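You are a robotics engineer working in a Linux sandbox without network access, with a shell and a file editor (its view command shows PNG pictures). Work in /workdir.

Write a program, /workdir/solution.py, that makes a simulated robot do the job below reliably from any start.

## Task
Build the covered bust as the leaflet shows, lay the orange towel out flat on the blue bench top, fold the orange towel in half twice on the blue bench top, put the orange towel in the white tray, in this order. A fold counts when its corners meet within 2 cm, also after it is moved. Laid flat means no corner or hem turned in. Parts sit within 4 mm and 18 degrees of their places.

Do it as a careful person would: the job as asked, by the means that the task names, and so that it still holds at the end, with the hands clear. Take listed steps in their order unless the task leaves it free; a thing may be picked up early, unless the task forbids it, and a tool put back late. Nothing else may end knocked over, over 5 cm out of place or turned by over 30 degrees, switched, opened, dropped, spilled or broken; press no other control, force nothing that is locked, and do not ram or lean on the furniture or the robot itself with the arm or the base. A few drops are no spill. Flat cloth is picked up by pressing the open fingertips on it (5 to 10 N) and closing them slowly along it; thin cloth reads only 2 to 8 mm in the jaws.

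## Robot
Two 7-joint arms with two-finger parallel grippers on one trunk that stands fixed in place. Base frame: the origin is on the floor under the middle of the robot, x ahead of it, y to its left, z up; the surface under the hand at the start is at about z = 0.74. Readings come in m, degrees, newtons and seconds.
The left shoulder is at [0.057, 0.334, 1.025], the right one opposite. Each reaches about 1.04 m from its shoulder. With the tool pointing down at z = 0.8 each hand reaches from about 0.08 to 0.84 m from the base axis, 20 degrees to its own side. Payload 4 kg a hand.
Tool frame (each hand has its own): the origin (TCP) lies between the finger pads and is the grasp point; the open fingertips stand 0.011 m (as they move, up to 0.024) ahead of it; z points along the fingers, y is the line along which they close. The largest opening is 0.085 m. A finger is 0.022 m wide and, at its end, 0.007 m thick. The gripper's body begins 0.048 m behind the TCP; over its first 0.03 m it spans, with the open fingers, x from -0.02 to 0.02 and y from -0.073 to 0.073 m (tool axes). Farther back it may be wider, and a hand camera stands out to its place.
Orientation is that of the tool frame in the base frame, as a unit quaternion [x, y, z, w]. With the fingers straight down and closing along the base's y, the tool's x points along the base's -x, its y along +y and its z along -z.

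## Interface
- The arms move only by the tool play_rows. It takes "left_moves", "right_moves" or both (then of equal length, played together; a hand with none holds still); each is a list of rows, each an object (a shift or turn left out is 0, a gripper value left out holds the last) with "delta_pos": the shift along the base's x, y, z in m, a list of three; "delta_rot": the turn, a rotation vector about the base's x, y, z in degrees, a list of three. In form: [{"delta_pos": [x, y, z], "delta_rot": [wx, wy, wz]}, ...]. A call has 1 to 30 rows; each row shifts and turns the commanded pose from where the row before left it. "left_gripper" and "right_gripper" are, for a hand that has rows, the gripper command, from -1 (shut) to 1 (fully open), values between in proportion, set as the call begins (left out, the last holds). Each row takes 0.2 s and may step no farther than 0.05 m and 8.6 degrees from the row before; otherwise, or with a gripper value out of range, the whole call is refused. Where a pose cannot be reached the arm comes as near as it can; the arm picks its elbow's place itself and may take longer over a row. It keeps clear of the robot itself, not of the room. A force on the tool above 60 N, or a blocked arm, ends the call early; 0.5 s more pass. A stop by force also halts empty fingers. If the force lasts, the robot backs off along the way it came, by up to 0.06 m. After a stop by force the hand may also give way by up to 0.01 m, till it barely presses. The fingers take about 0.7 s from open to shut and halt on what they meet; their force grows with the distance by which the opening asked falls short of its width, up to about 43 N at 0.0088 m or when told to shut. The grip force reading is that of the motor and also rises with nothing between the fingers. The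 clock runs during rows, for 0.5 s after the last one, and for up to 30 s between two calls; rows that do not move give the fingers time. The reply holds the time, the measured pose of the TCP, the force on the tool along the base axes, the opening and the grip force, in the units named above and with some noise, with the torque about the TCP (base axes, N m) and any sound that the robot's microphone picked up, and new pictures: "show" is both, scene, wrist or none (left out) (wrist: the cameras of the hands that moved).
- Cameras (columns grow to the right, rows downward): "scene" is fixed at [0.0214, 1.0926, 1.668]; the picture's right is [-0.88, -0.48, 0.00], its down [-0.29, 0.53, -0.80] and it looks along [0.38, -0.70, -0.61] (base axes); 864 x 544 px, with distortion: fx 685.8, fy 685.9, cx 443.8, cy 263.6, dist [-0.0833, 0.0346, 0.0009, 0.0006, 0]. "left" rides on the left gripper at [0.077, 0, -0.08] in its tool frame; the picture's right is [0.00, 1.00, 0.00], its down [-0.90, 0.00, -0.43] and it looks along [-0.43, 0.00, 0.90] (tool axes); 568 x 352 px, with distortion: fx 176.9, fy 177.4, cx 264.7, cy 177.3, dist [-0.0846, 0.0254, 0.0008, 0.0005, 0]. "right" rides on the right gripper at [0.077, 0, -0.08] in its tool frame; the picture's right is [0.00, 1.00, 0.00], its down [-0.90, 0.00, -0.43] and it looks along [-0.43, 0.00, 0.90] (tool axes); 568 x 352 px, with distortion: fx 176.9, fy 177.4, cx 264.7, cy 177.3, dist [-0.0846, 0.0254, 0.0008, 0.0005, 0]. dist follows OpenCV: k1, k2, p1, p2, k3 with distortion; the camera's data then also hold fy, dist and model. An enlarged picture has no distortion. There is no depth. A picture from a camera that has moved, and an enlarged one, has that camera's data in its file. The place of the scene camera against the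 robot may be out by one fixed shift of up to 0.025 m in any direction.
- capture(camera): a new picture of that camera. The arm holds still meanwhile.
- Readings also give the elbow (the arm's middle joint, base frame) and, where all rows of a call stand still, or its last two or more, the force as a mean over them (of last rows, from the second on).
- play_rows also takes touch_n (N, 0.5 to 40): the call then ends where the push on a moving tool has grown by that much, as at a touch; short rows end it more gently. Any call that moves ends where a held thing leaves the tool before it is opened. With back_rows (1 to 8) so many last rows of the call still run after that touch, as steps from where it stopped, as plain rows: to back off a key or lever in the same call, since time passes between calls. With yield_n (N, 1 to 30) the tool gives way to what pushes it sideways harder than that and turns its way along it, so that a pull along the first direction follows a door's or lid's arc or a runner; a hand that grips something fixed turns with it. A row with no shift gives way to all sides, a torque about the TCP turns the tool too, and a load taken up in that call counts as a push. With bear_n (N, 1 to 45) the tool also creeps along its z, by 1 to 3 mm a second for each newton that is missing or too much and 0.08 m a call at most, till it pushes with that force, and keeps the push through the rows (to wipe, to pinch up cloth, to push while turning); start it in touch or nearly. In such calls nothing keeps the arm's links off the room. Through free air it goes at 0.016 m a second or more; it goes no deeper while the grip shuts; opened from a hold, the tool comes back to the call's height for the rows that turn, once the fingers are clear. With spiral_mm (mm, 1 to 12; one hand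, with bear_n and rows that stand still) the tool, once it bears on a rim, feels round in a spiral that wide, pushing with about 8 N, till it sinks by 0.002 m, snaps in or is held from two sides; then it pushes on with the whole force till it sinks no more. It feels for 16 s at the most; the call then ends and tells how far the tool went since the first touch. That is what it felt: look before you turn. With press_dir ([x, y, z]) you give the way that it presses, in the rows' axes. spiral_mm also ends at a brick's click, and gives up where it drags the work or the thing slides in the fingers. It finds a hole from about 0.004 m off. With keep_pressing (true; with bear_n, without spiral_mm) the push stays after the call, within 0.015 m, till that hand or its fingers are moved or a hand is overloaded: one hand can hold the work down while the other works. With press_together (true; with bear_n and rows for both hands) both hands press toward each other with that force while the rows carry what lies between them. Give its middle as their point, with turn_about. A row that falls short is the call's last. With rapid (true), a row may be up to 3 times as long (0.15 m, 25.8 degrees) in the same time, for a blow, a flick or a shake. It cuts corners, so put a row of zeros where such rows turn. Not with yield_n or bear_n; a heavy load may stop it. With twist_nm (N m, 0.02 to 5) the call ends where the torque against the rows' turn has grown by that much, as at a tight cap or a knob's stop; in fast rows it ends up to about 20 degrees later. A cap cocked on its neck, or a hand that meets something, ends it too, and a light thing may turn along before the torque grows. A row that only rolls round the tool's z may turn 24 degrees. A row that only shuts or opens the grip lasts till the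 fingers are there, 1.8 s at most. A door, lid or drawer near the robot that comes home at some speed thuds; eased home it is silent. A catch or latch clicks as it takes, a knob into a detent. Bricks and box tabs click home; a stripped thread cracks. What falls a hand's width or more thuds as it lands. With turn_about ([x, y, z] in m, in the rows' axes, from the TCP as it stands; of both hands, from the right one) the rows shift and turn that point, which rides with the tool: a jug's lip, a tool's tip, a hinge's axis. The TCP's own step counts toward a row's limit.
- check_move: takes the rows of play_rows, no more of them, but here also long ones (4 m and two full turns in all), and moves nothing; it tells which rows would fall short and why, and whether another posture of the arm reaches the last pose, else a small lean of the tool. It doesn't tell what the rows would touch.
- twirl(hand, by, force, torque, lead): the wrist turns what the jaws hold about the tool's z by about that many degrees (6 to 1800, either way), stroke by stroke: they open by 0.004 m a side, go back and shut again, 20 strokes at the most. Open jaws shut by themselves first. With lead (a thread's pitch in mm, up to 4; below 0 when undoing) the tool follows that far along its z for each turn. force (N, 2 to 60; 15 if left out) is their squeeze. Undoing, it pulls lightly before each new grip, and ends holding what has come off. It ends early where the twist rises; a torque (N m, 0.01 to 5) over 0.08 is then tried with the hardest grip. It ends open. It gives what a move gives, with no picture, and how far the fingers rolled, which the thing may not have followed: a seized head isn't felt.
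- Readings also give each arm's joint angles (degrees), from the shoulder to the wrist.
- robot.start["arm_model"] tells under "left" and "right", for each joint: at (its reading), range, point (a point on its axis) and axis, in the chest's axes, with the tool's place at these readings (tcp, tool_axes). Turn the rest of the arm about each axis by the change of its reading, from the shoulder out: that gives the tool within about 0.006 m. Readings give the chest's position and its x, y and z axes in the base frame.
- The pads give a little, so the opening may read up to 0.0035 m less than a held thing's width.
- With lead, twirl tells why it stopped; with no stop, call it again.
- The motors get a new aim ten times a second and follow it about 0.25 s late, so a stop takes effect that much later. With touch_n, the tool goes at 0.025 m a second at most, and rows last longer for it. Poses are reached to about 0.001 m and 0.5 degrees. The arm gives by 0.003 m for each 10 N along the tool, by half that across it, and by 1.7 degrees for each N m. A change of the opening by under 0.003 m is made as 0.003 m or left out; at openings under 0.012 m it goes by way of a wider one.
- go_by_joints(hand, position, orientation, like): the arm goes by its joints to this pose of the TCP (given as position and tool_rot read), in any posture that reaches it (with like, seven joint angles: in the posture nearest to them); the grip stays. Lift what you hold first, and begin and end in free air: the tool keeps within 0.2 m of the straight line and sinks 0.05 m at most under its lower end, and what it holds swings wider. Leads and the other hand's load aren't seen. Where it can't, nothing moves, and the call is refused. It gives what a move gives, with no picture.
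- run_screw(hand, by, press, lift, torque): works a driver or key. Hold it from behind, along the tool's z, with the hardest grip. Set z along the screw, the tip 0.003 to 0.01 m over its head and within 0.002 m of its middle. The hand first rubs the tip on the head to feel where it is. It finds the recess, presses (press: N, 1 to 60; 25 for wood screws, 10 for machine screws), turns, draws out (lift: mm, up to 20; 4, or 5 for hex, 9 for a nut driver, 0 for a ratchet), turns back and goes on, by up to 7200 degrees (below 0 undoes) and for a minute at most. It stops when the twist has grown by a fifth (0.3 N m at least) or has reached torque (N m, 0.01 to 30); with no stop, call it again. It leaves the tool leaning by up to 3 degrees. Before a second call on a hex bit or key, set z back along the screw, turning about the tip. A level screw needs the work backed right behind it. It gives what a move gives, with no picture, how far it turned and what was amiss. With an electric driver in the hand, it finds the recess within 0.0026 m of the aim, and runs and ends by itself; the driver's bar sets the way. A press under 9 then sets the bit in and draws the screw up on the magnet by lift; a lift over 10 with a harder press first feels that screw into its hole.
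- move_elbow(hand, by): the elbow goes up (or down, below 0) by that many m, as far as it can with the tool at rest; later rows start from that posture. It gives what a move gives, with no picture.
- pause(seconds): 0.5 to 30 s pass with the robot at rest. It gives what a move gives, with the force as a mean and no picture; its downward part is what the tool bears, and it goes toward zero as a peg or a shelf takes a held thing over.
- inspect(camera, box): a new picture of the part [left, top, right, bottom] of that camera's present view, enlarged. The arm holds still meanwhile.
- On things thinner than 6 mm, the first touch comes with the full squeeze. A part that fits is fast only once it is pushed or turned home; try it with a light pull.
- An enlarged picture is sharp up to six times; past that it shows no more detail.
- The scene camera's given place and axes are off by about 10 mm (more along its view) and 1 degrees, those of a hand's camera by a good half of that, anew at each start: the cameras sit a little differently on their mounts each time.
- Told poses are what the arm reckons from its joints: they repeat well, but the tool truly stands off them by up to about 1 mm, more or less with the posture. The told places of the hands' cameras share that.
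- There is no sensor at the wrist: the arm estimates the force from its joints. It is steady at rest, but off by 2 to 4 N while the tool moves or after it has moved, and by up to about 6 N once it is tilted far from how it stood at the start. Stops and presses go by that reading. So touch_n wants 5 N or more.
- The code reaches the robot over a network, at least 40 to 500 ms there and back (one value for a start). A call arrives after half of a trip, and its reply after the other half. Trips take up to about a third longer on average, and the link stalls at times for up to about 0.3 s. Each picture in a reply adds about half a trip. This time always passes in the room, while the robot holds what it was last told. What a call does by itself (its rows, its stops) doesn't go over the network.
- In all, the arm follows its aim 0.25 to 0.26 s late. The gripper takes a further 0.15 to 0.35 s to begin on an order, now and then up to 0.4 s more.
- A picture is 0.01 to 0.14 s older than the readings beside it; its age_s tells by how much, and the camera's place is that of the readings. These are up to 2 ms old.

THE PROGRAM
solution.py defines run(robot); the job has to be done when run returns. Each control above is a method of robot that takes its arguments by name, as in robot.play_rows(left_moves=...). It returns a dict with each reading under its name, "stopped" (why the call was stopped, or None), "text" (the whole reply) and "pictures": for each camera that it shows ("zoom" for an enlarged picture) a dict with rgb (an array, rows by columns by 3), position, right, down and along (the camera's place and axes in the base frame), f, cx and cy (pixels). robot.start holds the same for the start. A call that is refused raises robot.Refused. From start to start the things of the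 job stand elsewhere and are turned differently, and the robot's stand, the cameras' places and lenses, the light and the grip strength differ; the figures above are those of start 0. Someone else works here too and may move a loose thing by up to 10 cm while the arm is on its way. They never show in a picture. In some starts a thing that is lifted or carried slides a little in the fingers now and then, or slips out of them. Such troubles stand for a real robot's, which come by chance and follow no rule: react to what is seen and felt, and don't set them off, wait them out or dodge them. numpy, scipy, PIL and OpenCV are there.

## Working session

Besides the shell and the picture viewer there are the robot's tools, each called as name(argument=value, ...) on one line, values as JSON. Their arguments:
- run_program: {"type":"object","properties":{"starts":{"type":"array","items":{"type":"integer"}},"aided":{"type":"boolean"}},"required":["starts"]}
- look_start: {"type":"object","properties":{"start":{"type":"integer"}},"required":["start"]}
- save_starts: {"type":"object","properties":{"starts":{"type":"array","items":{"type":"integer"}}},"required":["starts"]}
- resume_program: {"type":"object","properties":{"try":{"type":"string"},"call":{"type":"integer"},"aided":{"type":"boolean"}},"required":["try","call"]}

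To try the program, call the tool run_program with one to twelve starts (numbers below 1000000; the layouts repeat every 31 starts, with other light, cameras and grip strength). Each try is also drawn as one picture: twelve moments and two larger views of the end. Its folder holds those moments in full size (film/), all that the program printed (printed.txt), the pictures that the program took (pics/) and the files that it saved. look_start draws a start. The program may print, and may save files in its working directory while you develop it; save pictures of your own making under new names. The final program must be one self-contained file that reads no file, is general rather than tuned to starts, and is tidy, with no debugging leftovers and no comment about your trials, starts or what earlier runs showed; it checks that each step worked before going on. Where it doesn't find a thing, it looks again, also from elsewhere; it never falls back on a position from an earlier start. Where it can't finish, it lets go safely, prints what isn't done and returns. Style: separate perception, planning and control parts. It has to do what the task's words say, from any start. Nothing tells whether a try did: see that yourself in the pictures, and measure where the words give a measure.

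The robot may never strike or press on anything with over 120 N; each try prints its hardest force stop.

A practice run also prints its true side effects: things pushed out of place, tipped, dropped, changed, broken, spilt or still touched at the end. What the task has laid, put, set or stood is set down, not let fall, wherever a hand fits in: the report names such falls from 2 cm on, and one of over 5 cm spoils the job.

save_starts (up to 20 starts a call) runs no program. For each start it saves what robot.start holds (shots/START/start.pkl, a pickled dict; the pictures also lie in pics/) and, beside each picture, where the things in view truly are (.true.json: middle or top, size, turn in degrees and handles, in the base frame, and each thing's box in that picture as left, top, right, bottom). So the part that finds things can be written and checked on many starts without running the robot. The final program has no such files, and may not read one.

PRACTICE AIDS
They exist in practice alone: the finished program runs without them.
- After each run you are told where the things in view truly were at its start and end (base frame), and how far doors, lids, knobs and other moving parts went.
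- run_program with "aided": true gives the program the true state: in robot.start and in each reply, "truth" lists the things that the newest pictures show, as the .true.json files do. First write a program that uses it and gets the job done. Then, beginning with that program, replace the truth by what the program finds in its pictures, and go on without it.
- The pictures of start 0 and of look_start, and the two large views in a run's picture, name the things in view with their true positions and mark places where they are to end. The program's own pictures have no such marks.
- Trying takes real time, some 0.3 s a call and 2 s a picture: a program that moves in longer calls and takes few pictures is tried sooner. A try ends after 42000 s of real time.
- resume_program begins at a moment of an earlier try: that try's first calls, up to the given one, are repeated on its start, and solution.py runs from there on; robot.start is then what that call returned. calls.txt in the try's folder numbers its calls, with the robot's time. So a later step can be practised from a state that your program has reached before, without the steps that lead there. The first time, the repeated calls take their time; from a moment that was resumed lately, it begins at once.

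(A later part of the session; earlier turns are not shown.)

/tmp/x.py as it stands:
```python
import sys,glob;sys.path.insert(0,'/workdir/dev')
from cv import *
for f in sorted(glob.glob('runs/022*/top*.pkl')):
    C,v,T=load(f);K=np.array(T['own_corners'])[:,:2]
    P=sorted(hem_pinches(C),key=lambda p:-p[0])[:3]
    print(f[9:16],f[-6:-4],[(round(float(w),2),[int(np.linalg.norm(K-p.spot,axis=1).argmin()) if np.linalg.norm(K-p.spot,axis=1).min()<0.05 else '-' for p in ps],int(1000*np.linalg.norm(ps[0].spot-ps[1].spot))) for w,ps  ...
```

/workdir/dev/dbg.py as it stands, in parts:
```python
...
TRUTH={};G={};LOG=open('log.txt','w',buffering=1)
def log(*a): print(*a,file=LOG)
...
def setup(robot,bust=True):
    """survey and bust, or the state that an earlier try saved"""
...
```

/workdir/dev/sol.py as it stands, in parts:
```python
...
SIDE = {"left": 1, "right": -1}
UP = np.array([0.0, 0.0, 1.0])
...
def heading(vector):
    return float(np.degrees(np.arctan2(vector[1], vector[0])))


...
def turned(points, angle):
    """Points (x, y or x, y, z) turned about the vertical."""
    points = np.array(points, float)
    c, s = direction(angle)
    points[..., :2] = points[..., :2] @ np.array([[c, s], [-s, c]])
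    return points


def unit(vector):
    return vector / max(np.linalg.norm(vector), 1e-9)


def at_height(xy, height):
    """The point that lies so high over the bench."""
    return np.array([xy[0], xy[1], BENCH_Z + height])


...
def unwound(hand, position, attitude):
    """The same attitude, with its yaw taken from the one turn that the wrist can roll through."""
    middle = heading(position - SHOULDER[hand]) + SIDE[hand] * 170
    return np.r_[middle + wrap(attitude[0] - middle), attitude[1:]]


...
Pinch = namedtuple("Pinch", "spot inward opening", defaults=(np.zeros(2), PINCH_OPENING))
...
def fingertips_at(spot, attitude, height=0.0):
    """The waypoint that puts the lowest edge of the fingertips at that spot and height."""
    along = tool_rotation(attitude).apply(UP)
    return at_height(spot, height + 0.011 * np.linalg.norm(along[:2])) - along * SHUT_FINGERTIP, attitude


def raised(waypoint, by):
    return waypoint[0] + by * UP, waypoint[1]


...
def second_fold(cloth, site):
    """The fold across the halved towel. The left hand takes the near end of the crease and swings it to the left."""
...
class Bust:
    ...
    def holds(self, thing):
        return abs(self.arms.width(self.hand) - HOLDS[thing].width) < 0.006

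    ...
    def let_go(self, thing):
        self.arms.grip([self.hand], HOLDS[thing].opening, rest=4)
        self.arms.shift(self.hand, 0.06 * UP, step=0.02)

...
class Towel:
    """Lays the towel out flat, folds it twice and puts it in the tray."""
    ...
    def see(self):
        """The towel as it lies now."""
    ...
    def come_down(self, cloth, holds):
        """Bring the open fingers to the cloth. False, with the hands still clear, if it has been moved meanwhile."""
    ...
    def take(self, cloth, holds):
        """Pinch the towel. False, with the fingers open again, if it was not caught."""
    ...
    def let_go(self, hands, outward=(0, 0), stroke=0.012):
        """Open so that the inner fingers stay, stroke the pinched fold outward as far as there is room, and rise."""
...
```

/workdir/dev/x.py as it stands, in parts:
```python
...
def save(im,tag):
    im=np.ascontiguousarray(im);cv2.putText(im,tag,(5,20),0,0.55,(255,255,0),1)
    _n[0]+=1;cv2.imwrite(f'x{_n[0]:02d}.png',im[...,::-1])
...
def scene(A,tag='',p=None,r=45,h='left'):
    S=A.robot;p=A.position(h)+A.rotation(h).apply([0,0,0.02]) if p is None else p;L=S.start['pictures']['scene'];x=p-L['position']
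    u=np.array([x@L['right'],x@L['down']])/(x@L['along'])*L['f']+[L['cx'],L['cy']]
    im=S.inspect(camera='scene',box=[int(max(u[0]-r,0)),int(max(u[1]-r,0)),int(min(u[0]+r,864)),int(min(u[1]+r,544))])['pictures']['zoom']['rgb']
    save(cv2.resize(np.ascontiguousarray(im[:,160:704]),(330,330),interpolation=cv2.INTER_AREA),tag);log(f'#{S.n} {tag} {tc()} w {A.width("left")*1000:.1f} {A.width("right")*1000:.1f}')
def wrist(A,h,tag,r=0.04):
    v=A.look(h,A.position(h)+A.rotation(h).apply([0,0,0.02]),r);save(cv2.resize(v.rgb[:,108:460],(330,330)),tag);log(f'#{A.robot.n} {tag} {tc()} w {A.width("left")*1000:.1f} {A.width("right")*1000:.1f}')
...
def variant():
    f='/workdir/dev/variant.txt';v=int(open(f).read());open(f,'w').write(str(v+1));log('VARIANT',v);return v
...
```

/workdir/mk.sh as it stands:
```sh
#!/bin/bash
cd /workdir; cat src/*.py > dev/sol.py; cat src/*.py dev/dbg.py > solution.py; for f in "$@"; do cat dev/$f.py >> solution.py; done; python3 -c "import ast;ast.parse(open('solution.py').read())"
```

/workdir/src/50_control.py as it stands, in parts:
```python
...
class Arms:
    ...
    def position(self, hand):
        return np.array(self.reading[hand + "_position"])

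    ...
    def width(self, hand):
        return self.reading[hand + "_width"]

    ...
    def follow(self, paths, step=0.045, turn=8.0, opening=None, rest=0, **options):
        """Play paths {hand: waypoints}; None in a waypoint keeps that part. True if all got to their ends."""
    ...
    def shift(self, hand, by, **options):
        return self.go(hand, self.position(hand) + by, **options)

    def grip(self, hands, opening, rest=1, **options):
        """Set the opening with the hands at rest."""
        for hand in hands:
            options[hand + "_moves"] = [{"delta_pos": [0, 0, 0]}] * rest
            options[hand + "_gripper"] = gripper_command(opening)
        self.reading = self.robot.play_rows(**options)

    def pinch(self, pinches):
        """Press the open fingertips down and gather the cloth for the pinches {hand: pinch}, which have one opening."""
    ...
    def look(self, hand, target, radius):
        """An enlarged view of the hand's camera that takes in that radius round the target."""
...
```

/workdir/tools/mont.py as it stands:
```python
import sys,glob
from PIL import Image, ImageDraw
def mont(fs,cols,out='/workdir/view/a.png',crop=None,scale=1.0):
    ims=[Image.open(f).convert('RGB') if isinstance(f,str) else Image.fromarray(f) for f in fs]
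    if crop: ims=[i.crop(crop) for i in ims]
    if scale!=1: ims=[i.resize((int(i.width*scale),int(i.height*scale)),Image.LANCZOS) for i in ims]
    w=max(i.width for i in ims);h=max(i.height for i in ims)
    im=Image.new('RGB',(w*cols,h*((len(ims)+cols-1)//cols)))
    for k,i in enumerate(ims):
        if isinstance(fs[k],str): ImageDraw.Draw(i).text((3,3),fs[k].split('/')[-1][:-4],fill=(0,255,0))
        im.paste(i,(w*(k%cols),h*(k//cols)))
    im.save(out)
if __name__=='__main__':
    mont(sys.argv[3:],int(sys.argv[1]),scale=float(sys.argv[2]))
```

View /workdir/view/a.png

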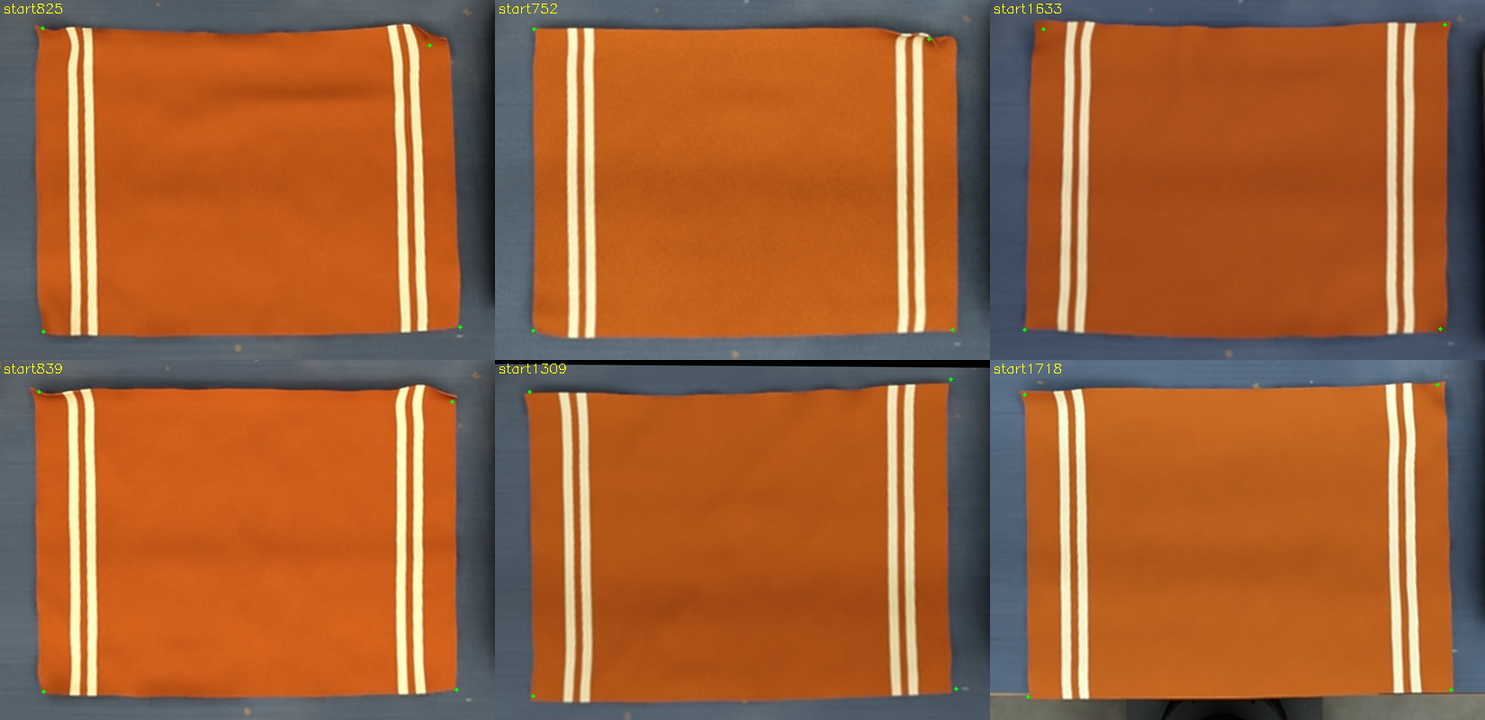

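```bash
cd /workdir && python3 tools/brief.py 057 0 7 8 11 13 14 15 16 17 && cat > tools/ir.py <<'E'
"""corner heights before/after ironing: ir.py RUN..."""
import sys,re,glob,numpy as np
np.set_printoptions(linewidth=200,precision=0,suppress=True)
def order(c):
    o=np.argsort(c[:,0]);n=o[:2][np.argsort(c[o[:2],1])];fa=o[2:][np.argsort(c[o[2:],1])];return c[[n[1],n[0],fa[0],fa[1]]]
def inw(c,k): return (np.linalg.norm((c[k]-c[k-1])[:2])+np.linalg.norm((c[k]-c[(k+1)%4])[:2])-649)
for f in sorted(sum((glob.glob(f'/workdir/runs/{r}_*/log.txt') for r in sys.argv[1:]),[])):
    c=None;k=None;s=f.split('/')[-2]
    for l in open(f):
        if m:=re.search(r'ironed (\d) (\w+) (\[.*?\])',l): k=int(m[1]);g=m[3];ok=m[2]
        elif m:=re.search(r'#(\d+).*VIEW(\d+) (\[\[.*?\]\]).*misfit (\w+)',l):
            n=order(np.array(eval(m[3]),float))
            if k is not None: print(s,m[2],'corner',k,ok,g,f'z {c[k,2]:.0f}->{n[k,2]:.0f} in {inw(c,k):.0f}->{inw(n,k):.0f} misfit {m[4]}')
            c=n;k=None
E
python3 tools/ir.py 057 053 052
```

```text
s0: 1:30 T 2:48 T 3:51 S 4:76 Lf 5:63 T 6:54 SLIP giveup T 7:38 Lf 8:74 Lf 9:99/7 F1 10:52/7P7 F2 11:30/40P40 T 12:42 T 13:50 Lf 14:41/37P25 L 15:44/40P16 giveup T 16:36 T 17:53 S 18:48 19:48 S 20:88 d1 21:95/17 i0 22:95/14 i1 23:96/16 d3 24:99/8 d0 25:100/5 F1 26:51/7P11 F2 27:26/9S18 stow 28:26/8S26 DONE
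s7: 1:31 T 2:50 Lf 3:97/6 F1 4:53/6P13 F2 5:28/19S38 T 6:39 SLIP miss 7:39 giveup T 8:33 T 9:47 T 10:64 T 11:51 T 12:60 T 13:55 L 14:78 S! giveup T 15:39 Lf 16:49 miss 17:49 S 18:86 d1 19:92/31 i3 20:83 S 21:79cut 22:79 Lf 23:87 d1 24:89/43 i2 25:92/43 i0 26:92/44 d2 27:92/41 i1 28:92/42 d3 29:93/57 L 30:88 d1 31:90/43 i2 32:95/8 i0 33:96/8 d2 34:98/10 d0 35:97/10 Lf 36:97/16 d2 37:99/13 i1 38:98/9 d0 39:100/10 d1 40:99/10 Lf 41:98/9 d2 42:99/10 i2 43:94/12 i0 44:97/8 d3 45:99/10 d1 46:98/9 Lf 47:99/15 d2 48:99/14 i1 49:98/13 d0 50:98/13 d1 51:99/12 Lf 52:99/7 F1 53:52/8P23 F2 54:29/25S51 T 55:28/20S80 Lf 56:37/35P48 T 57:28 S 58:31 miss 59:31 T 60:43 miss 61:42 miss FAIL
s8: 1:29 Lf 2:37 hover! 3:37 S 4:71 T 5:49 SLIP S! giveup T 6:37 miss 7:36 T 8:32 T 9:36 T 10:56 SLIP T! 11:22 T 12:38 T 13:52 giveup T 14:39 L 15:38 Lf 16:63 T 17:55 L 18:65 S 19:70 SLIP T! 20:50 T 21:34 miss 22:33 T 23:40 L 24:73 Lf 25:98/7 F1 26:51/15P26 L 27:55/7P34 T 28:45 Lf 29:95/30 d2 30:99/18 i0 31:99/15 i3 32:99/16 d0 33:100/4 F1 34:51/7P10 F2 35:27/16S25 T 36:56 T 37:58 L 38:72 Lf 39:97/7 F1 40:51/7P24 F2 41:30/48S74 T 42:41 T 43:30 miss 44:29 SLIP T! 45:13 T 46:48 Lf 47:98/11 d1 48:98/10 i1 49:98/8 F1 50:49/6P15 F2 51:26/4S18 stow 52:26/4S18 DONE
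s11: 1:29 Lf 2:40 miss 3:38 T 4:49 S 5:92/25 d3 6:95/40 i0 7:98/8 d1 8:99/5 F1 9:52/5P12 F2 10:27/11S15 stow 11:28/17S24 T 12:40/58P31 L 13:39/36P44 L 14:39/25P48 L 15:43 T 16:46 L 17:46 Lf 18:98/5 F1 19:52/7P8 F2 20:26/6S17 stow 21:26/6S19 DONE
s13: 1:28 miss 2:28 miss 3:28 T 4:47 Lf 5:79 Lf 6:93/22 d2 7:99/7 i1 8:99/5 d0 9:99/5 F1 10:52/6P26 F2 11:27/15S33 T 12:49 Lf 13:99/4 F1 14:53/17P38 miss 15:52/18P39 miss 16:52/19P39 T 17:45 L 18:85 Lf 19:99/11 d0 20:100/11 i1 21:100/5 F1 22:51/7P19 F2 23:26/4S17 stow 24:26/7S35 DONE
s14: 1:28 Lf 2:45 S 3:87 d3 4:87 d2 5:87 i0 6:87 i1 7:87 d0 8:89/10 Lf 9:100/4 F1 10:52/4P7 F2 11:26/5S18 stow 12:26/2S13 DONE
s15: 1:32 T 2:61 L 3:96/9 d2 4:100/4 F1 5:50/5P7 F2 6:27/5S16 stow 7:27/6S25 DONE
s16: 1:30 Sf! giveup T 2:45 T 3:43 miss 4:42 giveup T 5:42 L 6:52 T 7:52 L 8:73 Lf 9:97/51 d1 10:96/50 i2 11:92/17 d2 12:93/15 Lf 13:97/10 d2 14:100/5 F1 15:51/12P33 Lf 16:98/5 F1 17:52/8P9 F2 18:26/18S32 T 19:41 Lf 20:58 giveup T 21:45 Sf! giveup STOP T! 22:70cut 23:70 SLIP T! 24:38 miss 25:38 T 26:47 T 27:51 T 28:42 L 29:75 30:75 31:75 T 32:54 Lf 33:98/6 F1 34:52/6P16 F2 hover! 35:52/7P16 F3 36:26/9S23 stow 37:27/5S26 DONE
s17: 1:28 T 2:48 miss 3:47 miss 4:45 miss 5:45 T 6:49 Lf 7:88 d2 8:88 d0 9:89/4 d3 10:88 Lf 11:100/4 F1 12:52/5P11 F2 13:29/35S64 T 14:37 L 15:50/10P6 Lf 16:98/18 d2 17:100/21 i2 18:100/4 F1 19:49/11P17 Lf 20:100/6 F1 21:51/7P10 F2 22:28/33S65 T 23:48 Lf 24:98/14 d2 25:100/14 i2 26:100/8 d3 27:99/6 F1 28:51/11P9 Lf 29:64 Lf 30:82 SLIP T! 31:20 hover! 32:20 T 33:42 giveup T 34:38 Lf 35:80 S! giveup T 36:43 T 37:47 Lf 38:56 Lf 39:95/18 d2 40:97/14 i2 41:98/8 i3 42:98/8 d3 43:98/9 L 44:99/9 d2 45:100/4 F1 46:51/9P14 F2 47:28/16S52 miss 48:29/20S52 L 49:38 T 50:39 Lf 51:40 L 52:45 L 53:33 T 54:38 Sf 55:25 miss 56:25 miss 57:24 miss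 58:24 T 59:48 Lf 60:55 Lf FAIL
057_start0 22 corner 0 True [ 6.4  5.6  4.3 16.9] z 1->1 in -50->-47 misfit 14
057_start0 23 corner 1 True [ 4.   6.7  4.  14.4] z 1->1 in -46->-41 misfit 16
057_start11 7 corner 0 True [39.6  1.8  6.   1.8] z 6->10 in -116->-10 misfit 8
057_start13 8 corner 1 True [4.8 6.6 2.  0.2] z 1->1 in 2->2 misfit 5
057_start13 21 corner 1 True [ 2.3 10.8  0.7  1.6] z 10->10 in -24->-13 misfit 5
057_start14 6 corner 0 True [8.3 6.2 1.5 1.5] z -6->-7 in -110->-110 misfit 9
057_start14 7 corner 1 True [7.1 8.3 1.2 1.5] z -26->-26 in -15->-13 misfit 10
057_start16 11 corner 2 True [ 4.6  2.6 49.6  2. ] z 16->3 in -106->-26 misfit 17
057_start17 18 corner 2 True [ 3.9  2.6 20.8  2.9] z 17->18 in -57->-11 misfit 4
057_start17 26 corner 2 True [ 3.   1.7 14.3  4.7] z 21->18 in -27->-8 misfit 8
057_start17 41 corner 2 True [ 2.7  0.7 14.3 11.6] z 21->19 in -43->-23 misfit 8
057_start17 42 corner 3 True [2.5 0.7 6.3 7.9] z 29->6 in -33->-14 misfit 8
057_start7 20 corner 3 True [ 3.6  2.7  4.1 31.4] z 17->19 in -75->-81 misfit 17
057_start7 25 corner 2 True [ 5.  14.  43.   3.9] z 8->2 in -163->-134 misfit 43
057_start7 26 corner 0 True [ 6.7  4.1 42.9  3.4] z 15->15 in -28->-26 misfit 44
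057_start7 28 corner 1 True [ 4.7  8.1 41.3  3.2] z 9->9 in -59->-59 misfit 42
057_start7 32 corner 2 True [ 2.6  1.  42.7  1.2] z 7->4 in -117->-56 misfit 8
057_start7 33 corner 0 True [8.1 1.9 4.8 1.6] z 14->14 in -14->-17 misfit 8
057_start7 38 corner 1 True [ 1.9 12.6  1.5  7.9] z 3->1 in -31->-34 misfit 9
057_start7 43 corner 2 True [4.5 1.7 9.7 5.1] z 4->5 in -39->-66 misfit 12
057_start7 44 corner 0 True [11.8  0.8  3.3  4.2] z 1->1 in -5->-4 misfit 8
057_start7 49 corner 1 True [ 3.7 14.3  1.1 13.2] z 4->1 in -40->-40 misfit 13
057_start8 31 corner 0 True [17.6  5.6  4.1  8. ] z -21->-21 in -24->-24 misfit 15
057_start8 32 corner 3 True [15.4  5.   4.2  7.5] z 10->11 in -31->-22 misfit 16
057_start8 49 corner 1 True [ 4.9 10.1  2.3  2.2] z 11->10 in -30->-24 misfit 8
```

```bash
cd /workdir && grep -H PACKET runs/0[5-7]*/log.txt | cut -c1-170; ls dev; cat dev/e11.py dev/x.py; tail -5 runs/078_start17/log.txt | cut -c1-250
```

```text
runs/061_start15/log.txt:PACKET [[0, 0, 1], [-9, -11, 1], [-10, -3, 3], [-3, 1, 9]]
runs/061_start15/log.txt:PACKET [[0, 0, 5], [-6, 11, 5], [4, 13, 7], [7, 3, 13]]
runs/062_start15/log.txt:PACKET [[0, 0, 1], [-9, -11, 1], [-10, -3, 3], [-3, 1, 9]]
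runs/062_start15/log.txt:PACKET [[0, 0, 15], [14, 26, 24], [-18, 22, 26], [1, 27, 33]]
runs/063_start15/log.txt:PACKET [[0, 0, 1], [-9, -11, 1], [-10, -3, 3], [-3, 1, 9]]
runs/063_start15/log.txt:PACKET [[0, 0, 1], [-9, -11, 1], [-9, -2, 3], [3, 3, 8]]
runs/064_start15/log.txt:PACKET [[0, 0, 1], [-9, -11, 1], [-10, -3, 3], [-3, 1, 9]]
runs/064_start15/log.txt:PACKET [[0, 0, 5], [-8, 9, 5], [0, 7, 9], [0, 0, 12]]
runs/065_start15/log.txt:PACKET [[0, 0, 1], [-9, -11, 1], [-10, -3, 3], [-3, 1, 9]]
runs/065_start15/log.txt:PACKET [[0, 0, 5], [-6, 8, 5], [2, 8, 9], [2, 0, 13]]
runs/066_start13/log.txt:PACKET [[0, 0, 1], [-15, -8, 3], [-14, -3, 4], [-5, -8, 15]]
runs/066_start13/log.txt:PACKET [[0, 0, 5], [2, 2, 8], [-7, 13, 9], [-1, -7, 18]]
runs/067_start13/log.txt:PACKET [[0, 0, 1], [-15, -8, 3], [-14, -3, 4], [-5, -8, 15]]
runs/067_start13/log.txt:PACKET [[0, 0, 5], [-3, 10, 8], [2, 7, 9], [-4, -1, 19]]
runs/068_start13/log.txt:PACKET [[0, 0, 1], [-15, -8, 3], [-14, -3, 4], [-5, -8, 15]]
runs/068_start13/log.txt:PACKET [[0, 0, 5], [3, 1, 18], [-3, 3, 21], [-3, -14, 24]]
runs/069_start13/log.txt:PACKET [[0, 0, 1], [-15, -8, 3], [-14, -3, 4], [-5, -8, 15]]
runs/069_start13/log.txt:PACKET [[0, 0, 5], [-42, 8, 5], [-28, 22, 5], [-71, 50, 11]] [0.56, -0.32, 0.755]
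runs/070_start13/log.txt:PACKET [[0, 0, 1], [-15, -8, 3], [-14, -3, 4], [-5, -8, 15]]
runs/070_start13/log.txt:PACKET [[0, 0, 5], [-43, -5, 5], [-35, 18, 6], [-60, 24, 23]] [0.56, -0.32, 0.755]
runs/071_start15/log.txt:PACKET [[0, 0, 1], [-9, -11, 1], [-10, -3, 3], [-3, 1, 9]]
runs/071_start15/log.txt:PACKET [[0, 0, 5], [-7, -2, 5], [-3, 8, 5], [-14, 18, 7]] [0.61, -0.47, 0.755]
runs/072_start13/log.txt:PACKET [[0, 0, 1], [-15, -8, 3], [-14, -3, 4], [-5, -8, 15]]
runs/072_start13/log.txt:PACKET [[0, 0, 5], [-4, 8, 8], [-1, 6, 9], [-8, 1, 19]] [0.56, -0.32, 0.755]
runs/073_start13/log.txt:PACKET [[0, 0, 1], [-15, -8, 3], [-14, -3, 4], [-5, -8, 15]]
runs/073_start13/log.txt:PACKET [[0, 0, 5], [27, 12, 8], [31, 6, 8], [26, -3, 18]] [0.56, -0.32, 0.755]
runs/074_start15/log.txt:PACKET [[0, 0, 1], [-9, -11, 1], [-10, -3, 3], [-3, 1, 9]]
runs/074_start15/log.txt:PACKET [[0, 0, 5], [-4, 6, 5], [4, 5, 7], [4, -1, 13]] [0.61, -0.47, 0.755]
runs/075_start15/log.txt:PACKET [[0, 0, 1], [-9, -11, 1], [-10, -3, 3], [-3, 1, 9]]
runs/075_start15/log.txt:PACKET [[0, 0, 5], [31, 2, 5], [40, -1, 6], [41, -8, 10]] [0.61, -0.47, 0.755]
runs/076_start17/log.txt:PACKET [[0, 0, 1], [-3, -8, 4], [-9, -1, 7], [7, 7, 10]]
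runs/077_start17/log.txt:PACKET [[0, 0, 4], [1, -15, 4], [-39, -75, 6], [-42, -95, 6]]
runs/078_start17/log.txt:PACKET [[0, 0, 1], [0, -8, 3], [-3, -9, 8], [14, 2, 9]]
b1.py
b2.py
b3.py
c1.py
c2.py
c3.py
cal.py
cr.py
cv.py
cz.py
d1.py
dbg.py
e1.py
e10.py
e11.py
e12.py
e13.py
e14.py
e15.py
e2.py
e3.py
e4.py
e5.py
e6.py
e7.py
e8.py
e9.py
lib0.py
model.py
model2.py
runv.py
sol.py
sol_old.py
src_v1
state.pkl
stats.py
surv.py
t1.py
t10.py
t11.py
t12.py
t13.py
t2.py
t3.py
t4.py
t5.py
t6.py
t7.py
t8.py
t9.py
tl.py
variant.txt
x.py
def single(T,c,inset,tilt,opening=0.05,bias=0.004):
    A=T.arms;h='right';site=T.site;q,_=c.quadrilateral
    along=unit(q[0]+q[3]-q[1]-q[2]);across=turned(along,-90);spot=q[2:].mean(0)-inset*across-bias*along
    yaw=unwound(h,at_height(spot,0),np.r_[heading(across)+180,0,0])[0];swing=-90-heading(across)
    T.take(c,{h:(Pinch(spot,opening=opening),fingertips_at(spot,np.r_[yaw,0,0]))});scene(A,'pinched',r=110,p=A.position(h))
    W=lambda p,z,sh,t:fingertips_at(np.array(p),np.r_[yaw+sh*swing,-t*turned(across,sh*swing)],z)
    H=0.22+0.04*(tilt>0)
    A.follow({h:[W(spot,0.1,0,0.5*tilt),W(spot,H,0,tilt)]},step=0.02,rest=2);scene(A,'up',r=90,p=A.position(h)-0.1*UP)
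    y=site.middle-(0.068-inset)*(tilt==0);f=site.front
    log(A.follow({h:[W(spot,H,0.5,tilt),W(spot,H,1,tilt),W([f-0.045,y],H,1,tilt),W([f-0.045,y],0.06,1,tilt)]},step=0.02,turn=6,rest=2));scene(A,'edge',r=90,p=A.position(h)-0.1*UP)
    log(A.follow({h:[W([f+0.02,y],0.035,1,tilt),W([f+H-0.03,y],0.025,1,tilt),W([f+H,y],0.012,1,tilt)]},step=0.015));scene(A,'laid',r=90,p=A.position(h)-[0.08,0,0])
    T.let_go([h],(1,0))
def run(robot):
    S,A,P=setup(robot);T=Towel(P);T.folds=1;v=variant()
    c=T.see()
    single(T,c,*[(0.045,0),(0.068,0),(0.014,30)][v%3])
    T.folds=2;T.near=np.array([T.site.front+0.13,T.site.middle]);T.see();save(cv2.resize(A.look('right' if T.near[1]<0 else 'left',at_height(T.near,0),0.13).rgb[:,108:460],(330,330)),'end')

_n=[0]
def save(im,tag):
    im=np.ascontiguousarray(im);cv2.putText(im,tag,(5,20),0,0.55,(255,255,0),1)
    _n[0]+=1;cv2.imwrite(f'x{_n[0]:02d}.png',im[...,::-1])
def tc():
    t=TRUTH['orange towel'];return f"{np.round(1000*(np.array(t['own_corners'])-[0,0,.74])).astype(int).tolist()} open {t['lies_open']} top {1000*(t['top_z']-.74):.0f}"
def scene(A,tag='',p=None,r=45,h='left'):
    S=A.robot;p=A.position(h)+A.rotation(h).apply([0,0,0.02]) if p is None else p;L=S.start['pictures']['scene'];x=p-L['position']
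    u=np.array([x@L['right'],x@L['down']])/(x@L['along'])*L['f']+[L['cx'],L['cy']]
    im=S.inspect(camera='scene',box=[int(max(u[0]-r,0)),int(max(u[1]-r,0)),int(min(u[0]+r,864)),int(min(u[1]+r,544))])['pictures']['zoom']['rgb']
    save(cv2.resize(np.ascontiguousarray(im[:,160:704]),(330,330),interpolation=cv2.INTER_AREA),tag);log(f'#{S.n} {tag} {tc()} w {A.width("left")*1000:.1f} {A.width("right")*1000:.1f}')
def wrist(A,h,tag,r=0.04):
    v=A.look(h,A.position(h)+A.rotation(h).apply([0,0,0.02]),r);save(cv2.resize(v.rgb[:,108:460],(330,330)),tag);log(f'#{A.robot.n} {tag} {tc()} w {A.width("left")*1000:.1f} {A.width("right")*1000:.1f}')
def lr(spots):
    s=sorted(spots,key=lambda p:-p[1]);return dict(zip(SIDE,s))
def drag(A,spots,shifts,force=5,rows=8):
    w={h:hand_over(h,spots[h],0,SIDE[h]*90) for h in spots}
    A.follow({h:[leaned_to_reach(h,*raised(w[h],0.1)),raised(w[h],0.03)] for h in w},opening=0.012)
    A.follow({h:[raised(w[h],0.006)] for h in w},step=0.012)
    A.grip(spots,0.012,rest=4,bear_n=force,press_dir=[0,0,-1])
    A.reading=A.robot.play_rows(**{h+'_moves':[{'delta_pos':[*(np.array(shifts[h])/rows).tolist(),0]}]*rows for h in spots},bear_n=force,press_dir=[0,0,-1])
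    log('dragged',[(1000*(A.position(h)-w[h][0]),A.force(h)) for h in w])
    A.follow({h:[raised(A.waypoint(h),0.05)] for h in w},step=0.02)
def corners(T):
    c=T.see();q,_=c.quadrilateral();o=q[np.argsort(q[:,0])];return c,lr(o[:2]),lr(o[2:])
def variant():
    f='/workdir/dev/variant.txt';v=int(open(f).read());open(f,'w').write(str(v+1));log('VARIANT',v);return v
def gather(A,ws,opening,force=7,steps=4):
    A.follow({h:[leaned_to_reach(h,*raised(w,0.12)),raised(w,0.04)] for h,w in ws.items()},opening=opening)
    A.follow({h:[raised(w,0.008)] for h,w in ws.items()},step=0.014)
    A.grip(ws,opening,rest=5,bear_n=force,press_dir=[0,0,-1])
    for s in range(1,steps+1): A.grip(ws,opening*(1-s/steps),rest=2,bear_n=force,press_dir=[0,0,-1])
def release(A,hs,out,opening=0.024):
    o=np.r_[out,0]
    A.follow({h:[(A.position(h)+o*opening/2,None)] for h in hs},step=0.008,opening=opening,rest=2)
    A.follow({h:[(A.position(h)+o*0.03+z*UP,None) for z in(0,0.05)] for h in hs},step=0.008)
def fold1(A,T):
    c,N,F=corners(T)
    M={h:(N[h]+F[h])/2 for h in SIDE};u=unit(M['left']-M['right']);span=np.linalg.norm(M['left']-M['right'])-0.034
    ws={h:hand_over(h,M[h]-SIDE[h]*0.017*u,0,heading(u)-90+SIDE[h]*90) for h in SIDE}
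    gather(A,ws,0.05)
    A.follow({h:[raised(ws[h],0.16)] for h in SIDE},step=0.02)
    f,m=T.site
    def play(*c,**k): return A.follow({h:[hand_over(h,np.array([f+a,m+SIDE[h]*span/2]),z,SIDE[h]*90) for a,z in c] for h in SIDE},**k)
    play((-0.045,0.16),(-0.045,0.05),step=0.02,rest=2);scene(A,'edge',r=100)
    play((0.02,0.025),(0.13,0.02),(0.16,0.008),step=0.015)
    release(A,SIDE,[1,0])
    T.near=np.array([f+0.12,m]);T.see();log(f'#{A.robot.n} FOLD1',tc())
def fold2(A,T,force=8,op=0.05):
    c,N,F=corners(T);f,m=T.site
    mid=(sum(N.values())+sum(F.values()))/4;u=unit(N['left']+F['left']-N['right']-F['right']);v=turned(u,-90)
    span=0.11;sg={'left':-1,'right':1};ws={}
    for h,s in sg.items():
        spot=mid+s*v*span/2
        ws[h]=fingertips_at(spot,unwound(h,at_height(spot,0),np.r_[heading(v)+180,v*(32 if s<0 else 0)]))
    swing=-90-heading(v)
    def turnp(sh,z,x): return {h:fingertips_at(x+turned(sg[h]*v*span/2,sh*swing),np.r_[ws[h][1][0]+sh*swing,(1-sh)*turned(ws[h][1][1:],sh*swing)+sh*np.array([0,-SIDE[h]*(24 if sg[h]<0 else 6)])],z) for h in SIDE}
    P_=[turnp(0,0.22,mid),turnp(.5,0.22,mid),turnp(1,0.22,mid)]
    gather(A,ws,op,force);wrist(A,'left','pinched2',0.06);wrist(A,'right','pinched2',0.06)
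    log(A.follow({h:[p[h] for p in P_] for h in SIDE},step=0.02,turn=6))
    def play(*c,**k): return A.follow({h:[turnp(1,z,np.array([f+a,m]))[h] for a,z in c] for h in SIDE},**k)
    scene(A,'up2',r=90,p=A.position('right')-0.1*UP)
    log(play((-0.045,0.22),(-0.045,0.06),step=0.02,rest=2));scene(A,'edge2',r=90,p=A.position('right')-0.1*UP)
    log(play((0.02,0.03),(0.19,0.025),(0.22,0.012),step=0.015));wrist(A,'right','end2',0.09)
    release(A,SIDE,[1,0],0.03);T.near=np.array([f+0.13,m]);T.see();log(f'#{A.robot.n} FOLD2',tc())
def tipoff(o): return np.interp(o,[0,0.02,0.04,0.06,0.085],[0.0238,0.0232,0.0215,0.018,0.011])
def stow(A,T,v):
    c,N,F=corners(T);f,m=T.site;h='right';tray=T.place.plan.tray
    e,near=(F['left']+F['right'])/2,(N['left']+N['right'])/2;inw=unit(near-e)
    o,leans,force=[(0.072,(4,4,5,7,10,12,12),7),(0.05,(6,7,9,13,16,16),7),(0.08,(3,3,3,3,3,3,3),10)][v];d=o-0.006
    yaw=heading(inw)%360-270;n=len(leans)-1
    def pose(k,z=0.004):
        op=o*(1-k/n);att=np.r_[yaw,leans[k]*inw];R=tool_rotation(att);y=R.apply([0,1,0]);y*=np.sign(y[:2]@inw)
        return at_height(e+d*inw,z)-y*op/2-R.apply(UP)*tipoff(op),att
    A.follow({h:[raised(pose(0),0.12),raised(pose(0),0.04)]},opening=o);A.follow({h:[raised(pose(0),0.006)]},step=0.014)
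    pr=dict(bear_n=force,press_dir=[0,0,-1]);A.grip([h],o,rest=5,**pr);log('z',1000*(A.position(h)-pose(0)[0]),A.reading['right_torque'])
    for k in range(1,n+1):
        dp=pose(k)[0]-pose(k-1)[0];dr=(tool_rotation(pose(k)[1])*tool_rotation(pose(k-1)[1]).inv()).as_rotvec(degrees=True)
        A.reading=A.robot.play_rows(right_moves=[{'delta_pos':[dp[0],dp[1],0],'delta_rot':dr.tolist()},{'delta_pos':[0,0,0]}],right_gripper=gripper_command(o*(1-k/n)),**pr)
        if k in(n//2,n): wrist(A,h,f'k{k}',0.09);log('z',1000*(A.position(h)-pose(k)[0]),A.reading['right_torque'])
    A.follow({h:[hand_over(h,e+a*inw,z,yaw) for a,z in((d+0.005,0.05),(d+0.03,0.11),(0.15,0.2))]},step=0.02);scene(A,'up3',r=90,p=A.position(h)-0.1*UP)
    def play(*c,**k): return A.follow({h:[hand_over(h,np.array([a,tray[1]+0.003]),z,-90) for a,z in c]},**k)
    L=0.1875-d;t=tray[0];play((f-0.04,0.2),(f-0.04,L-0.02),step=0.02,turn=6,rest=2);scene(A,'hang',r=90,p=A.position(h)-0.08*UP)
    play((f+0.04,0.08),(t+0.0,0.055),(t+0.095-d,0.015),step=0.012);wrist(A,h,'end3',0.09)
    A.follow({h:[(A.position(h)+[0.03,0,0],None)]},step=0.008,opening=0.06,rest=2);A.follow({h:[raised(A.waypoint(h),0.06)]},step=0.01)
    T.near=tray[:2];T.see();log(f'#{A.robot.n} STOW',tc(),TRUTH['white tray']['centre'])
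def stow2(A,T,v,crease=None):
    c,N,F=corners(T);log('STANDING',tc());f,m=T.site;h='right';tray=T.place.plan.tray
    e,near=(F['left']+F['right'])/2,(N['left']+N['right'])/2;inw=unit(near-e);yaw=heading(inw)%360-270
    log('edge',1000*e,1000*crease)
    w=hand_over(h,crease,0,yaw)
    A.follow({h:[raised(w,0.12),raised(w,0.06)]},opening=0.06);wrist(A,h,'above',0.1);A.follow({h:[raised(w,0.006)]},step=0.014)
    for o in(0.04,0.02,0): A.grip([h],o,rest=2)
    wrist(A,h,'regrasp',0.09);t=tray[0]
    if v==0:
        A.follow({h:[hand_over(h,crease+a*inw,z,yaw) for a,z in((0.005,0.05),(0.04,0.12),(0.12,0.2))]},step=0.02);scene(A,'up3',r=90,p=A.position(h)-0.1*UP)
        def play(*c,**k): return A.follow({h:[hand_over(h,np.array([a,tray[1]+0.003]),z,-90) for a,z in c]},**k)
        play((f-0.04,0.2),(f-0.04,0.12),step=0.02,turn=6,rest=2)
        play((f+0.04,0.07),(t+0.0,0.05),(t+0.075,0.015),step=0.012);out=[1,0]
    else:
        end=np.array([t,tray[1]-0.078]);L=np.linalg.norm(end-crease);way=unit(end-crease);th0=wrap(heading(-inw)-heading(way));P=[]
        for s in np.linspace(0,L,15)[1:]:
            p=crease+way*s;th=2*np.degrees(np.arctan(np.tan(np.radians(th0/2))*np.exp(-s/0.11)))
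            z=np.interp(p[1]-tray[1],[-0.078,0,0.06,0.15,0.2],[0.016,0.035,0.05,0.05,0.02])
            P.append(hand_over(h,p,z,heading(way)+th-90))
        A.follow({h:P[:8]},step=0.015);scene(A,'rim',r=90,p=A.position(h)-0.03*UP);A.follow({h:P[8:]},step=0.015);out=[0,-1]
    wrist(A,h,'end3',0.09);o=np.r_[out,0]
    A.follow({h:[(A.position(h)+o*0.008,None)]},step=0.008,opening=0.02,rest=2);A.follow({h:[(A.position(h)+o*0.012+0.03*UP,None),(A.position(h)+o*0.012+0.07*UP,None)]},step=0.01)
    T.near=tray[:2];T.see();log(f'#{A.robot.n} STOW',tc(),TRUTH['white tray']['centre'])
True 0.0041 0.0041
True
#28 laid [[385, 45, 1], [385, 36, 3], [382, 35, 8], [400, 46, 9]] open 0.23 top 38 w 4.1 4.1
#32 t608 VIEW2 [[391, 45, 1], [391, 37, 3], [388, 36, 8], [405, 47, 9]] open 0.27 top 30 SPREAD 20 area 0.25 whole True misfit 5 sides [186.2 138.4 185.3 134. ]
PACKET [[0, 0, 1], [0, -8, 3], [-3, -9, 8], [14, 2, 9]]
```

```bash
cd /workdir && for r in 076 077 078; do cut -c1-200 runs/${r}_start17/log.txt | grep -v "^state"; done; for r in 058 059 060; do cut -c1-200 runs/${r}_*/log.txt| grep -v "^state"; done
```

```text
#4 t552 site (np.float64(0.315), np.float64(-0.02999999999999975)) | w 85.2 F [-1.4, -1.2, -0.9] j7 90
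VARIANT 0
#6 t555 VIEW1 [[369, 160, 2], [370, 153, 1], [376, -222, 5], [368, -215, 7]] open 0.52 top 13 PAIRS 11 area 0.50 whole True misfit 4 sides [134.9 377.5 135.4 373.3]
#16 ridge [[387, 152, 2], [388, 145, 1], [388, -214, 5], [381, -208, 7]] open 0.48 top 22 w 65.3 4.4
#23 pinched [[355, 120, 2], [359, 115, 1], [356, -184, 5], [348, -170, 7]] open 0.43 top 35 w 4.8 4.4
True 0.0044 0.0044
True
#27 laid [[399, 66, 1], [396, 58, 4], [390, 65, 7], [407, 72, 9]] open 0.24 top 45 w 4.4 4.4
#31 t608 VIEW2 [[403, 65, 1], [400, 57, 4], [394, 64, 7], [410, 72, 10]] open 0.27 top 28 SPREAD 19 area 0.26 whole True misfit 11 sides [192.5 144.3 187.6 132.2]
PACKET [[0, 0, 1], [-3, -8, 4], [-9, -1, 7], [7, 7, 10]]
#4 t552 site (np.float64(0.315), np.float64(-0.02999999999999975)) | w 85.2 F [-1.4, -1.2, -0.9] j7 90
VARIANT 1
#6 t555 VIEW1 [[369, 160, 2], [370, 153, 1], [376, -222, 5], [368, -215, 7]] open 0.52 top 13 PAIRS 11 area 0.50 whole True misfit 4 sides [134.9 377.5 135.4 373.3]
#15 pinched [[366, 128, 2], [368, 122, 1], [387, -201, 5], [378, -190, 8]] open 0.43 top 30 w 8.3 3.6
True 0.0027 0.0036
True
#19 laid [[380, 43, 3], [341, -33, 6], [339, -53, 5], [381, 27, 4]] open 0.27 top 36 w 2.7 3.6
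#23 t597 VIEW2 [[382, 42, 4], [343, -33, 6], [340, -53, 6], [383, 27, 4]] open 0.31 top 35 PAIRS 20 area 0.30 whole True misfit 46 sides [179.9 190.6 229.1 127.8]
PACKET [[0, 0, 4], [1, -15, 4], [-39, -75, 6], [-42, -95, 6]]
#4 t552 site (np.float64(0.315), np.float64(-0.02999999999999975)) | w 85.2 F [-1.4, -1.2, -0.9] j7 90
VARIANT 2
#6 t555 VIEW1 [[369, 160, 2], [370, 153, 1], [376, -222, 5], [368, -215, 7]] open 0.52 top 13 PAIRS 11 area 0.50 whole True misfit 4 sides [134.9 377.5 135.4 373.3]
#17 ridge [[396, 151, 2], [396, 144, 1], [397, -207, 5], [390, -201, 7]] open 0.47 top 30 w 55.3 4.1
#24 pinched [[360, 125, 1], [369, 125, 1], [382, -194, 5], [369, -178, 5]] open 0.43 top 32 w 6.8 4.1
True 0.0041 0.0041
True
#28 laid [[385, 45, 1], [385, 36, 3], [382, 35, 8], [400, 46, 9]] open 0.23 top 38 w 4.1 4.1
#32 t608 VIEW2 [[391, 45, 1], [391, 37, 3], [388, 36, 8], [405, 47, 9]] open 0.27 top 30 SPREAD 20 area 0.25 whole True misfit 5 sides [186.2 138.4 185.3 134. ]
PACKET [[0, 0, 1], [0, -8, 3], [-3, -9, 8], [14, 2, 9]]
#4 t552 site (np.float64(0.315), np.float64(-0.02999999999999975)) | w 85.2 F [-1.4, -1.2, -0.9] j7 90
VARIANT 0
#6 t556 VIEW1 [[369, 160, 2], [370, 153, 1], [376, -222, 5], [368, -215, 7]] open 0.52 top 13 PAIRS 11 area 0.50 whole True misfit 5 sides [136.  377.6 136.  373.2]
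#15 t575 pinched [('right', array([-180.,    0.,    0.]), 5.3)] | w 85.2 F [0.4, -1.2, -0.4] j7 90
#16 pinched [[377, 145, 2], [378, 138, 1], [382, -209, 5], [375, -202, 7]] open 0.47 top 27 w 85.2 5.3
#18 up [[397, -35, 38], [399, -33, 34], [399, -49, 32], [391, -53, 39]] open 0.07 top 231 w 85.2 5.3
True
#21 edge [[267, 4, -120], [270, 2, -125], [254, 1, -127], [248, 10, -120]] open 0.07 top 73 w 85.2 4.8
True
#23 laid [[366, 24, 3], [360, 10, 2], [356, 10, 7], [360, 14, 9]] open 0.25 top 26 w 85.2 4.8
#27 t600 VIEW2 [[369, 24, 3], [363, 10, 2], [359, 9, 7], [363, 14, 10]] open 0.27 top 23 SPREAD 18 area 0.26 whole True misfit 9 sides [190.8 144.7 184.5 133.7]
#4 t552 site (np.float64(0.315), np.float64(-0.02999999999999975)) | w 85.2 F [-1.4, -1.2, -0.9] j7 90
VARIANT 1
#6 t556 VIEW1 [[369, 160, 2], [370, 153, 1], [376, -222, 5], [368, -215, 7]] open 0.52 top 13 PAIRS 11 area 0.50 whole True misfit 5 sides [136.  378.2 136.  372.8]
#15 t574 pinched [('right', array([-180.,    0.,    0.]), 3.2)] | w 85.2 F [-0.1, -2.3, -0.3] j7 90
#16 pinched [[375, 145, 2], [377, 139, 1], [382, -208, 5], [374, -201, 7]] open 0.46 top 32 w 85.2 3.2
#18 up [[385, -26, 41], [423, -37, 28], [405, -53, 30], [392, -53, 42]] open 0.09 top 235 w 85.2 3.2
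True
#21 edge [[271, 19, -117], [269, -30, -137], [266, -10, -136], [266, 19, -116]] open 0.07 top 76 w 85.2 2.7
True
#23 laid [[376, 41, 1], [353, 1, 1], [352, 18, 5], [367, 34, 4]] open 0.26 top 29 w 85.2 3.2
#27 t599 VIEW2 [[379, 40, 2], [357, 1, 1], [356, 17, 5], [371, 33, 4]] open 0.28 top 25 SPREAD 45 area 0.26 whole True misfit 18 sides [203.4 146.  183.  130.1]
#4 t552 site (np.float64(0.315), np.float64(-0.02999999999999975)) | w 85.2 F [-1.4, -1.2, -0.9] j7 90
VARIANT 2
#6 t556 VIEW1 [[369, 160, 2], [370, 153, 1], [376, -222, 5], [368, -215, 7]] open 0.52 top 13 PAIRS 11 area 0.50 whole True misfit 5 sides [136.  378.2 136.  372.8]
#15 t574 pinched [('right', array([-180.,    0.,    0.]), 5.6)] | w 85.2 F [-0.5, 0.0, -0.6] j7 90
#16 pinched [[381, 145, 2], [382, 139, 1], [389, -210, 5], [383, -203, 7]] open 0.47 top 28 w 85.2 5.6
#18 up [[420, -58, 79], [423, -52, 76], [446, -62, 71], [456, -75, 76]] open 0.09 top 280 w 85.2 5.3
False
#21 edge [[406, -65, 3], [413, -55, 2], [445, -66, 1], [459, -79, 1]] open 0.12 top 98 w 85.2 5.3
True
#24 laid [[469, 9, 3], [480, 2, 1], [469, -31, 1], [462, -49, 2]] open 0.14 top 59 w 85.2 5.3
#28 t599 VIEW2 [[471, 8, 2], [482, 1, 1], [473, -32, 1], [468, -51, 1]] open 0.16 top 58 SPREAD 59 area 0.15 whole True misfit 74 sides [204.2 118.7  83.6 177.6]
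```

```bash
cd /workdir
cat > dev/e16.py <<'E'
def packet():
    c=np.array(TRUTH['orange towel']['own_corners'])*1000;c=c[IDS];return (c-np.r_[c[:,:2].mean(0),740]).round().astype(int).T.tolist()
def layers():
    global IDS
    c=np.array(TRUTH['orange towel']['own_corners']);o=np.argsort(c[:,1]);r,l=o[:2],o[2:]
    r=r[np.argsort(-c[r,2])];l=l[np.argsort(c[l,2])];IDS=[*r,*l];log('HALVED',packet())
def endview(T):
    A=T.arms;T.see();log('PACKET',packet());save(cv2.resize(A.look('right' if T.near[1]<=0 else 'left',at_height(T.near,0),0.15).rgb[:,108:460],(330,330)),'end')
def single(T,c,insets,openings,bias=0.004):
    A=T.arms;h='right';site=T.site;q,_=c.quadrilateral
    along=unit(q[0]+q[3]-q[1]-q[2]);across=turned(along,-90)
    for k,(inset,op) in enumerate(zip(insets,openings)):
        spot=q[2:].mean(0)-inset*across-bias*along
        yaw=unwound(h,at_height(spot,0),np.r_[heading(across)+180,0,0])[0];swing=-90-heading(across);w=fingertips_at(spot,np.r_[yaw,0,0]);p=Pinch(spot,opening=op)
        if k==0: T.take(c,{h:(p,w)})
        else:
            A.grip([h],0.02,rest=2);A.shift(h,0.035*UP,step=0.012);A.follow({h:[raised(w,0.035)]},opening=op);wrist(A,h,'ridge',0.07);A.follow({h:[raised(w,0.007)]},step=0.01);A.pinch({h:p})
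        wrist(A,h,'pinched',0.07)
    W=lambda p,z,sh:fingertips_at(np.array(p),np.r_[yaw+sh*swing,0,0],z)
    H=0.22;y=site.middle-(0.068-inset);f=site.front
    log(A.follow({h:[W(spot,H,0),W(spot,H,0.5),W(spot,H,1),W([f-0.045,y],H,1),W([f-0.045,y],0.06,1)]},step=0.02,turn=6,rest=2));scene(A,'edge',r=90,p=A.position(h)-0.1*UP)
    log(A.follow({h:[W([f+0.02,y],0.035,1),W([f+H-0.03,y],0.025,1),W([f+H,y],0.012,1)]},step=0.015));wrist(A,h,'laid',0.12)
    T.let_go([h],(1,0))
def inair(T,c,lift,drop):
    A=T.arms;f=second_fold(c,T.site);holds={h:(p._replace(opening=0.06),w) for h,(p,w) in f.holds.items()}
    T.come_down(c,holds);A.shift('left',0.045*UP,step=0.015);A.pinch({'right':holds['right'][0]})
    A.follow({'right':[raised(holds['right'][1],lift)],'left':[raised(holds['left'][1],lift+0.045)]},step=0.02,rest=2);scene(A,'up',r=70,p=A.position('right')-0.05*UP)
    A.follow({'left':[raised(holds['left'][1],lift-drop)]},step=0.012);wrist(A,'left','ridge',0.07)
    for o in(0.03,0.015,0): A.grip(['left'],o,rest=2)
    wrist(A,'left','pinched',0.07)
    f.hoist['left']=[raised(w,-drop/2) for w in f.hoist['left']]
    log(A.follow(f.hoist,step=0.02,turn=6,rest=2),A.width('left'),A.width('right'));scene(A,'edge',r=90,p=A.position('right')-0.1*UP);log(A.follow(f.lay,step=0.015));wrist(A,'right','laid',0.12)
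    T.let_go(SIDE,(1,0))
def run(robot):
    S,A,P=setup(robot);T=Towel(P);T.folds=1;v=variant();T.near=np.array([T.site.front+0.13,T.site.middle])
    c=T.see();layers()
    [lambda:single(T,c,(0.035,0.066),(0.06,0.04)),lambda:single(T,c,(0.054,),(0.06,)),lambda:inair(T,c,0.14,0.02)][v%3]()
    T.folds=2;T.near=np.array([T.site.front+0.13,T.site.middle]);endview(T)
E
echo 0 > dev/variant.txt; ./mk.sh x e16; cat tools/last.sh
```

```text
#!/bin/bash
# last.sh N COLS SCALE : logs and pictures of the last N runs
cd /workdir; ds=$(ls -d runs/* | tail -$1)
for d in $ds; do grep -v " [lr] \[\[\|^state\|site\|^True" $d/log.txt | sed 's/| w .*//; s/array//g; s/, /,/g; s/  */ /g; s/area.*misfit/misfit/' | cut -c1-170; done
[ -n "$2" ] && python3 tools/mont.py $2 $3 $(for d in $ds; do ls $d/x*.png; done)
```

resume_program(try="057_start17", call=300, aided=true)

```text
start 17: the program ran to its end; ended at 617 s after 37 calls; force stops 0; side effects: none; picture: runs/079_start17/film.png
truly, at the start (base frame, m): walnut plinth middle [0.442, 0.34, 0.761], turned 124.0 degrees; grey bust neck middle [0.585, 0.153, 0.772], turned 114.0 degrees; grey bust head middle [0.374, 0.125, 0.773], turned 159.0 degrees; clear dust cover middle [0.581, 0.453, 0.825], turned 15.0 degrees; orange towel middle [0.523, -0.063, 0.761], its own corners [[0.492, -0.03, 0.741], [0.595, 0.031, 0.756], [0.571, -0.064, 0.764], [0.447, -0.184, 0.741]], 28% lying open; blue bench top top [0.67, 0.0, 0.74], turned -90.0 degrees; white tray top [0.51, -0.37, 0.744], turned -90.0 degrees; bust stand middle [0.615, 0.29, 0.757], turned -90.0 degrees; white tray middle [0.51, -0.37, 0.755], turned -90.0 degrees; leaflet middle [0.794, -0.105, 0.873], turned -90.0 degrees
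truly, at the end (base frame, m): walnut plinth middle [0.616, 0.268, 0.781], turned 89.0 degrees; grey bust neck middle [0.616, 0.273, 0.814], turned -92.0 degrees; grey bust head middle [0.616, 0.299, 0.863], turned -90.0 degrees; clear dust cover middle [0.617, 0.289, 0.839], turned 13.0 degrees; orange towel middle [0.474, -0.032, 0.744], its own corners [[0.385, 0.021, 0.741], [0.379, 0.006, 0.743], [0.368, 0.024, 0.746], [0.386, 0.036, 0.746]], 28% lying open; blue bench top top [0.67, 0.0, 0.74], turned -90.0 degrees; white tray top [0.51, -0.37, 0.744], turned -90.0 degrees; bust stand middle [0.615, 0.29, 0.757], turned -90.0 degrees
```

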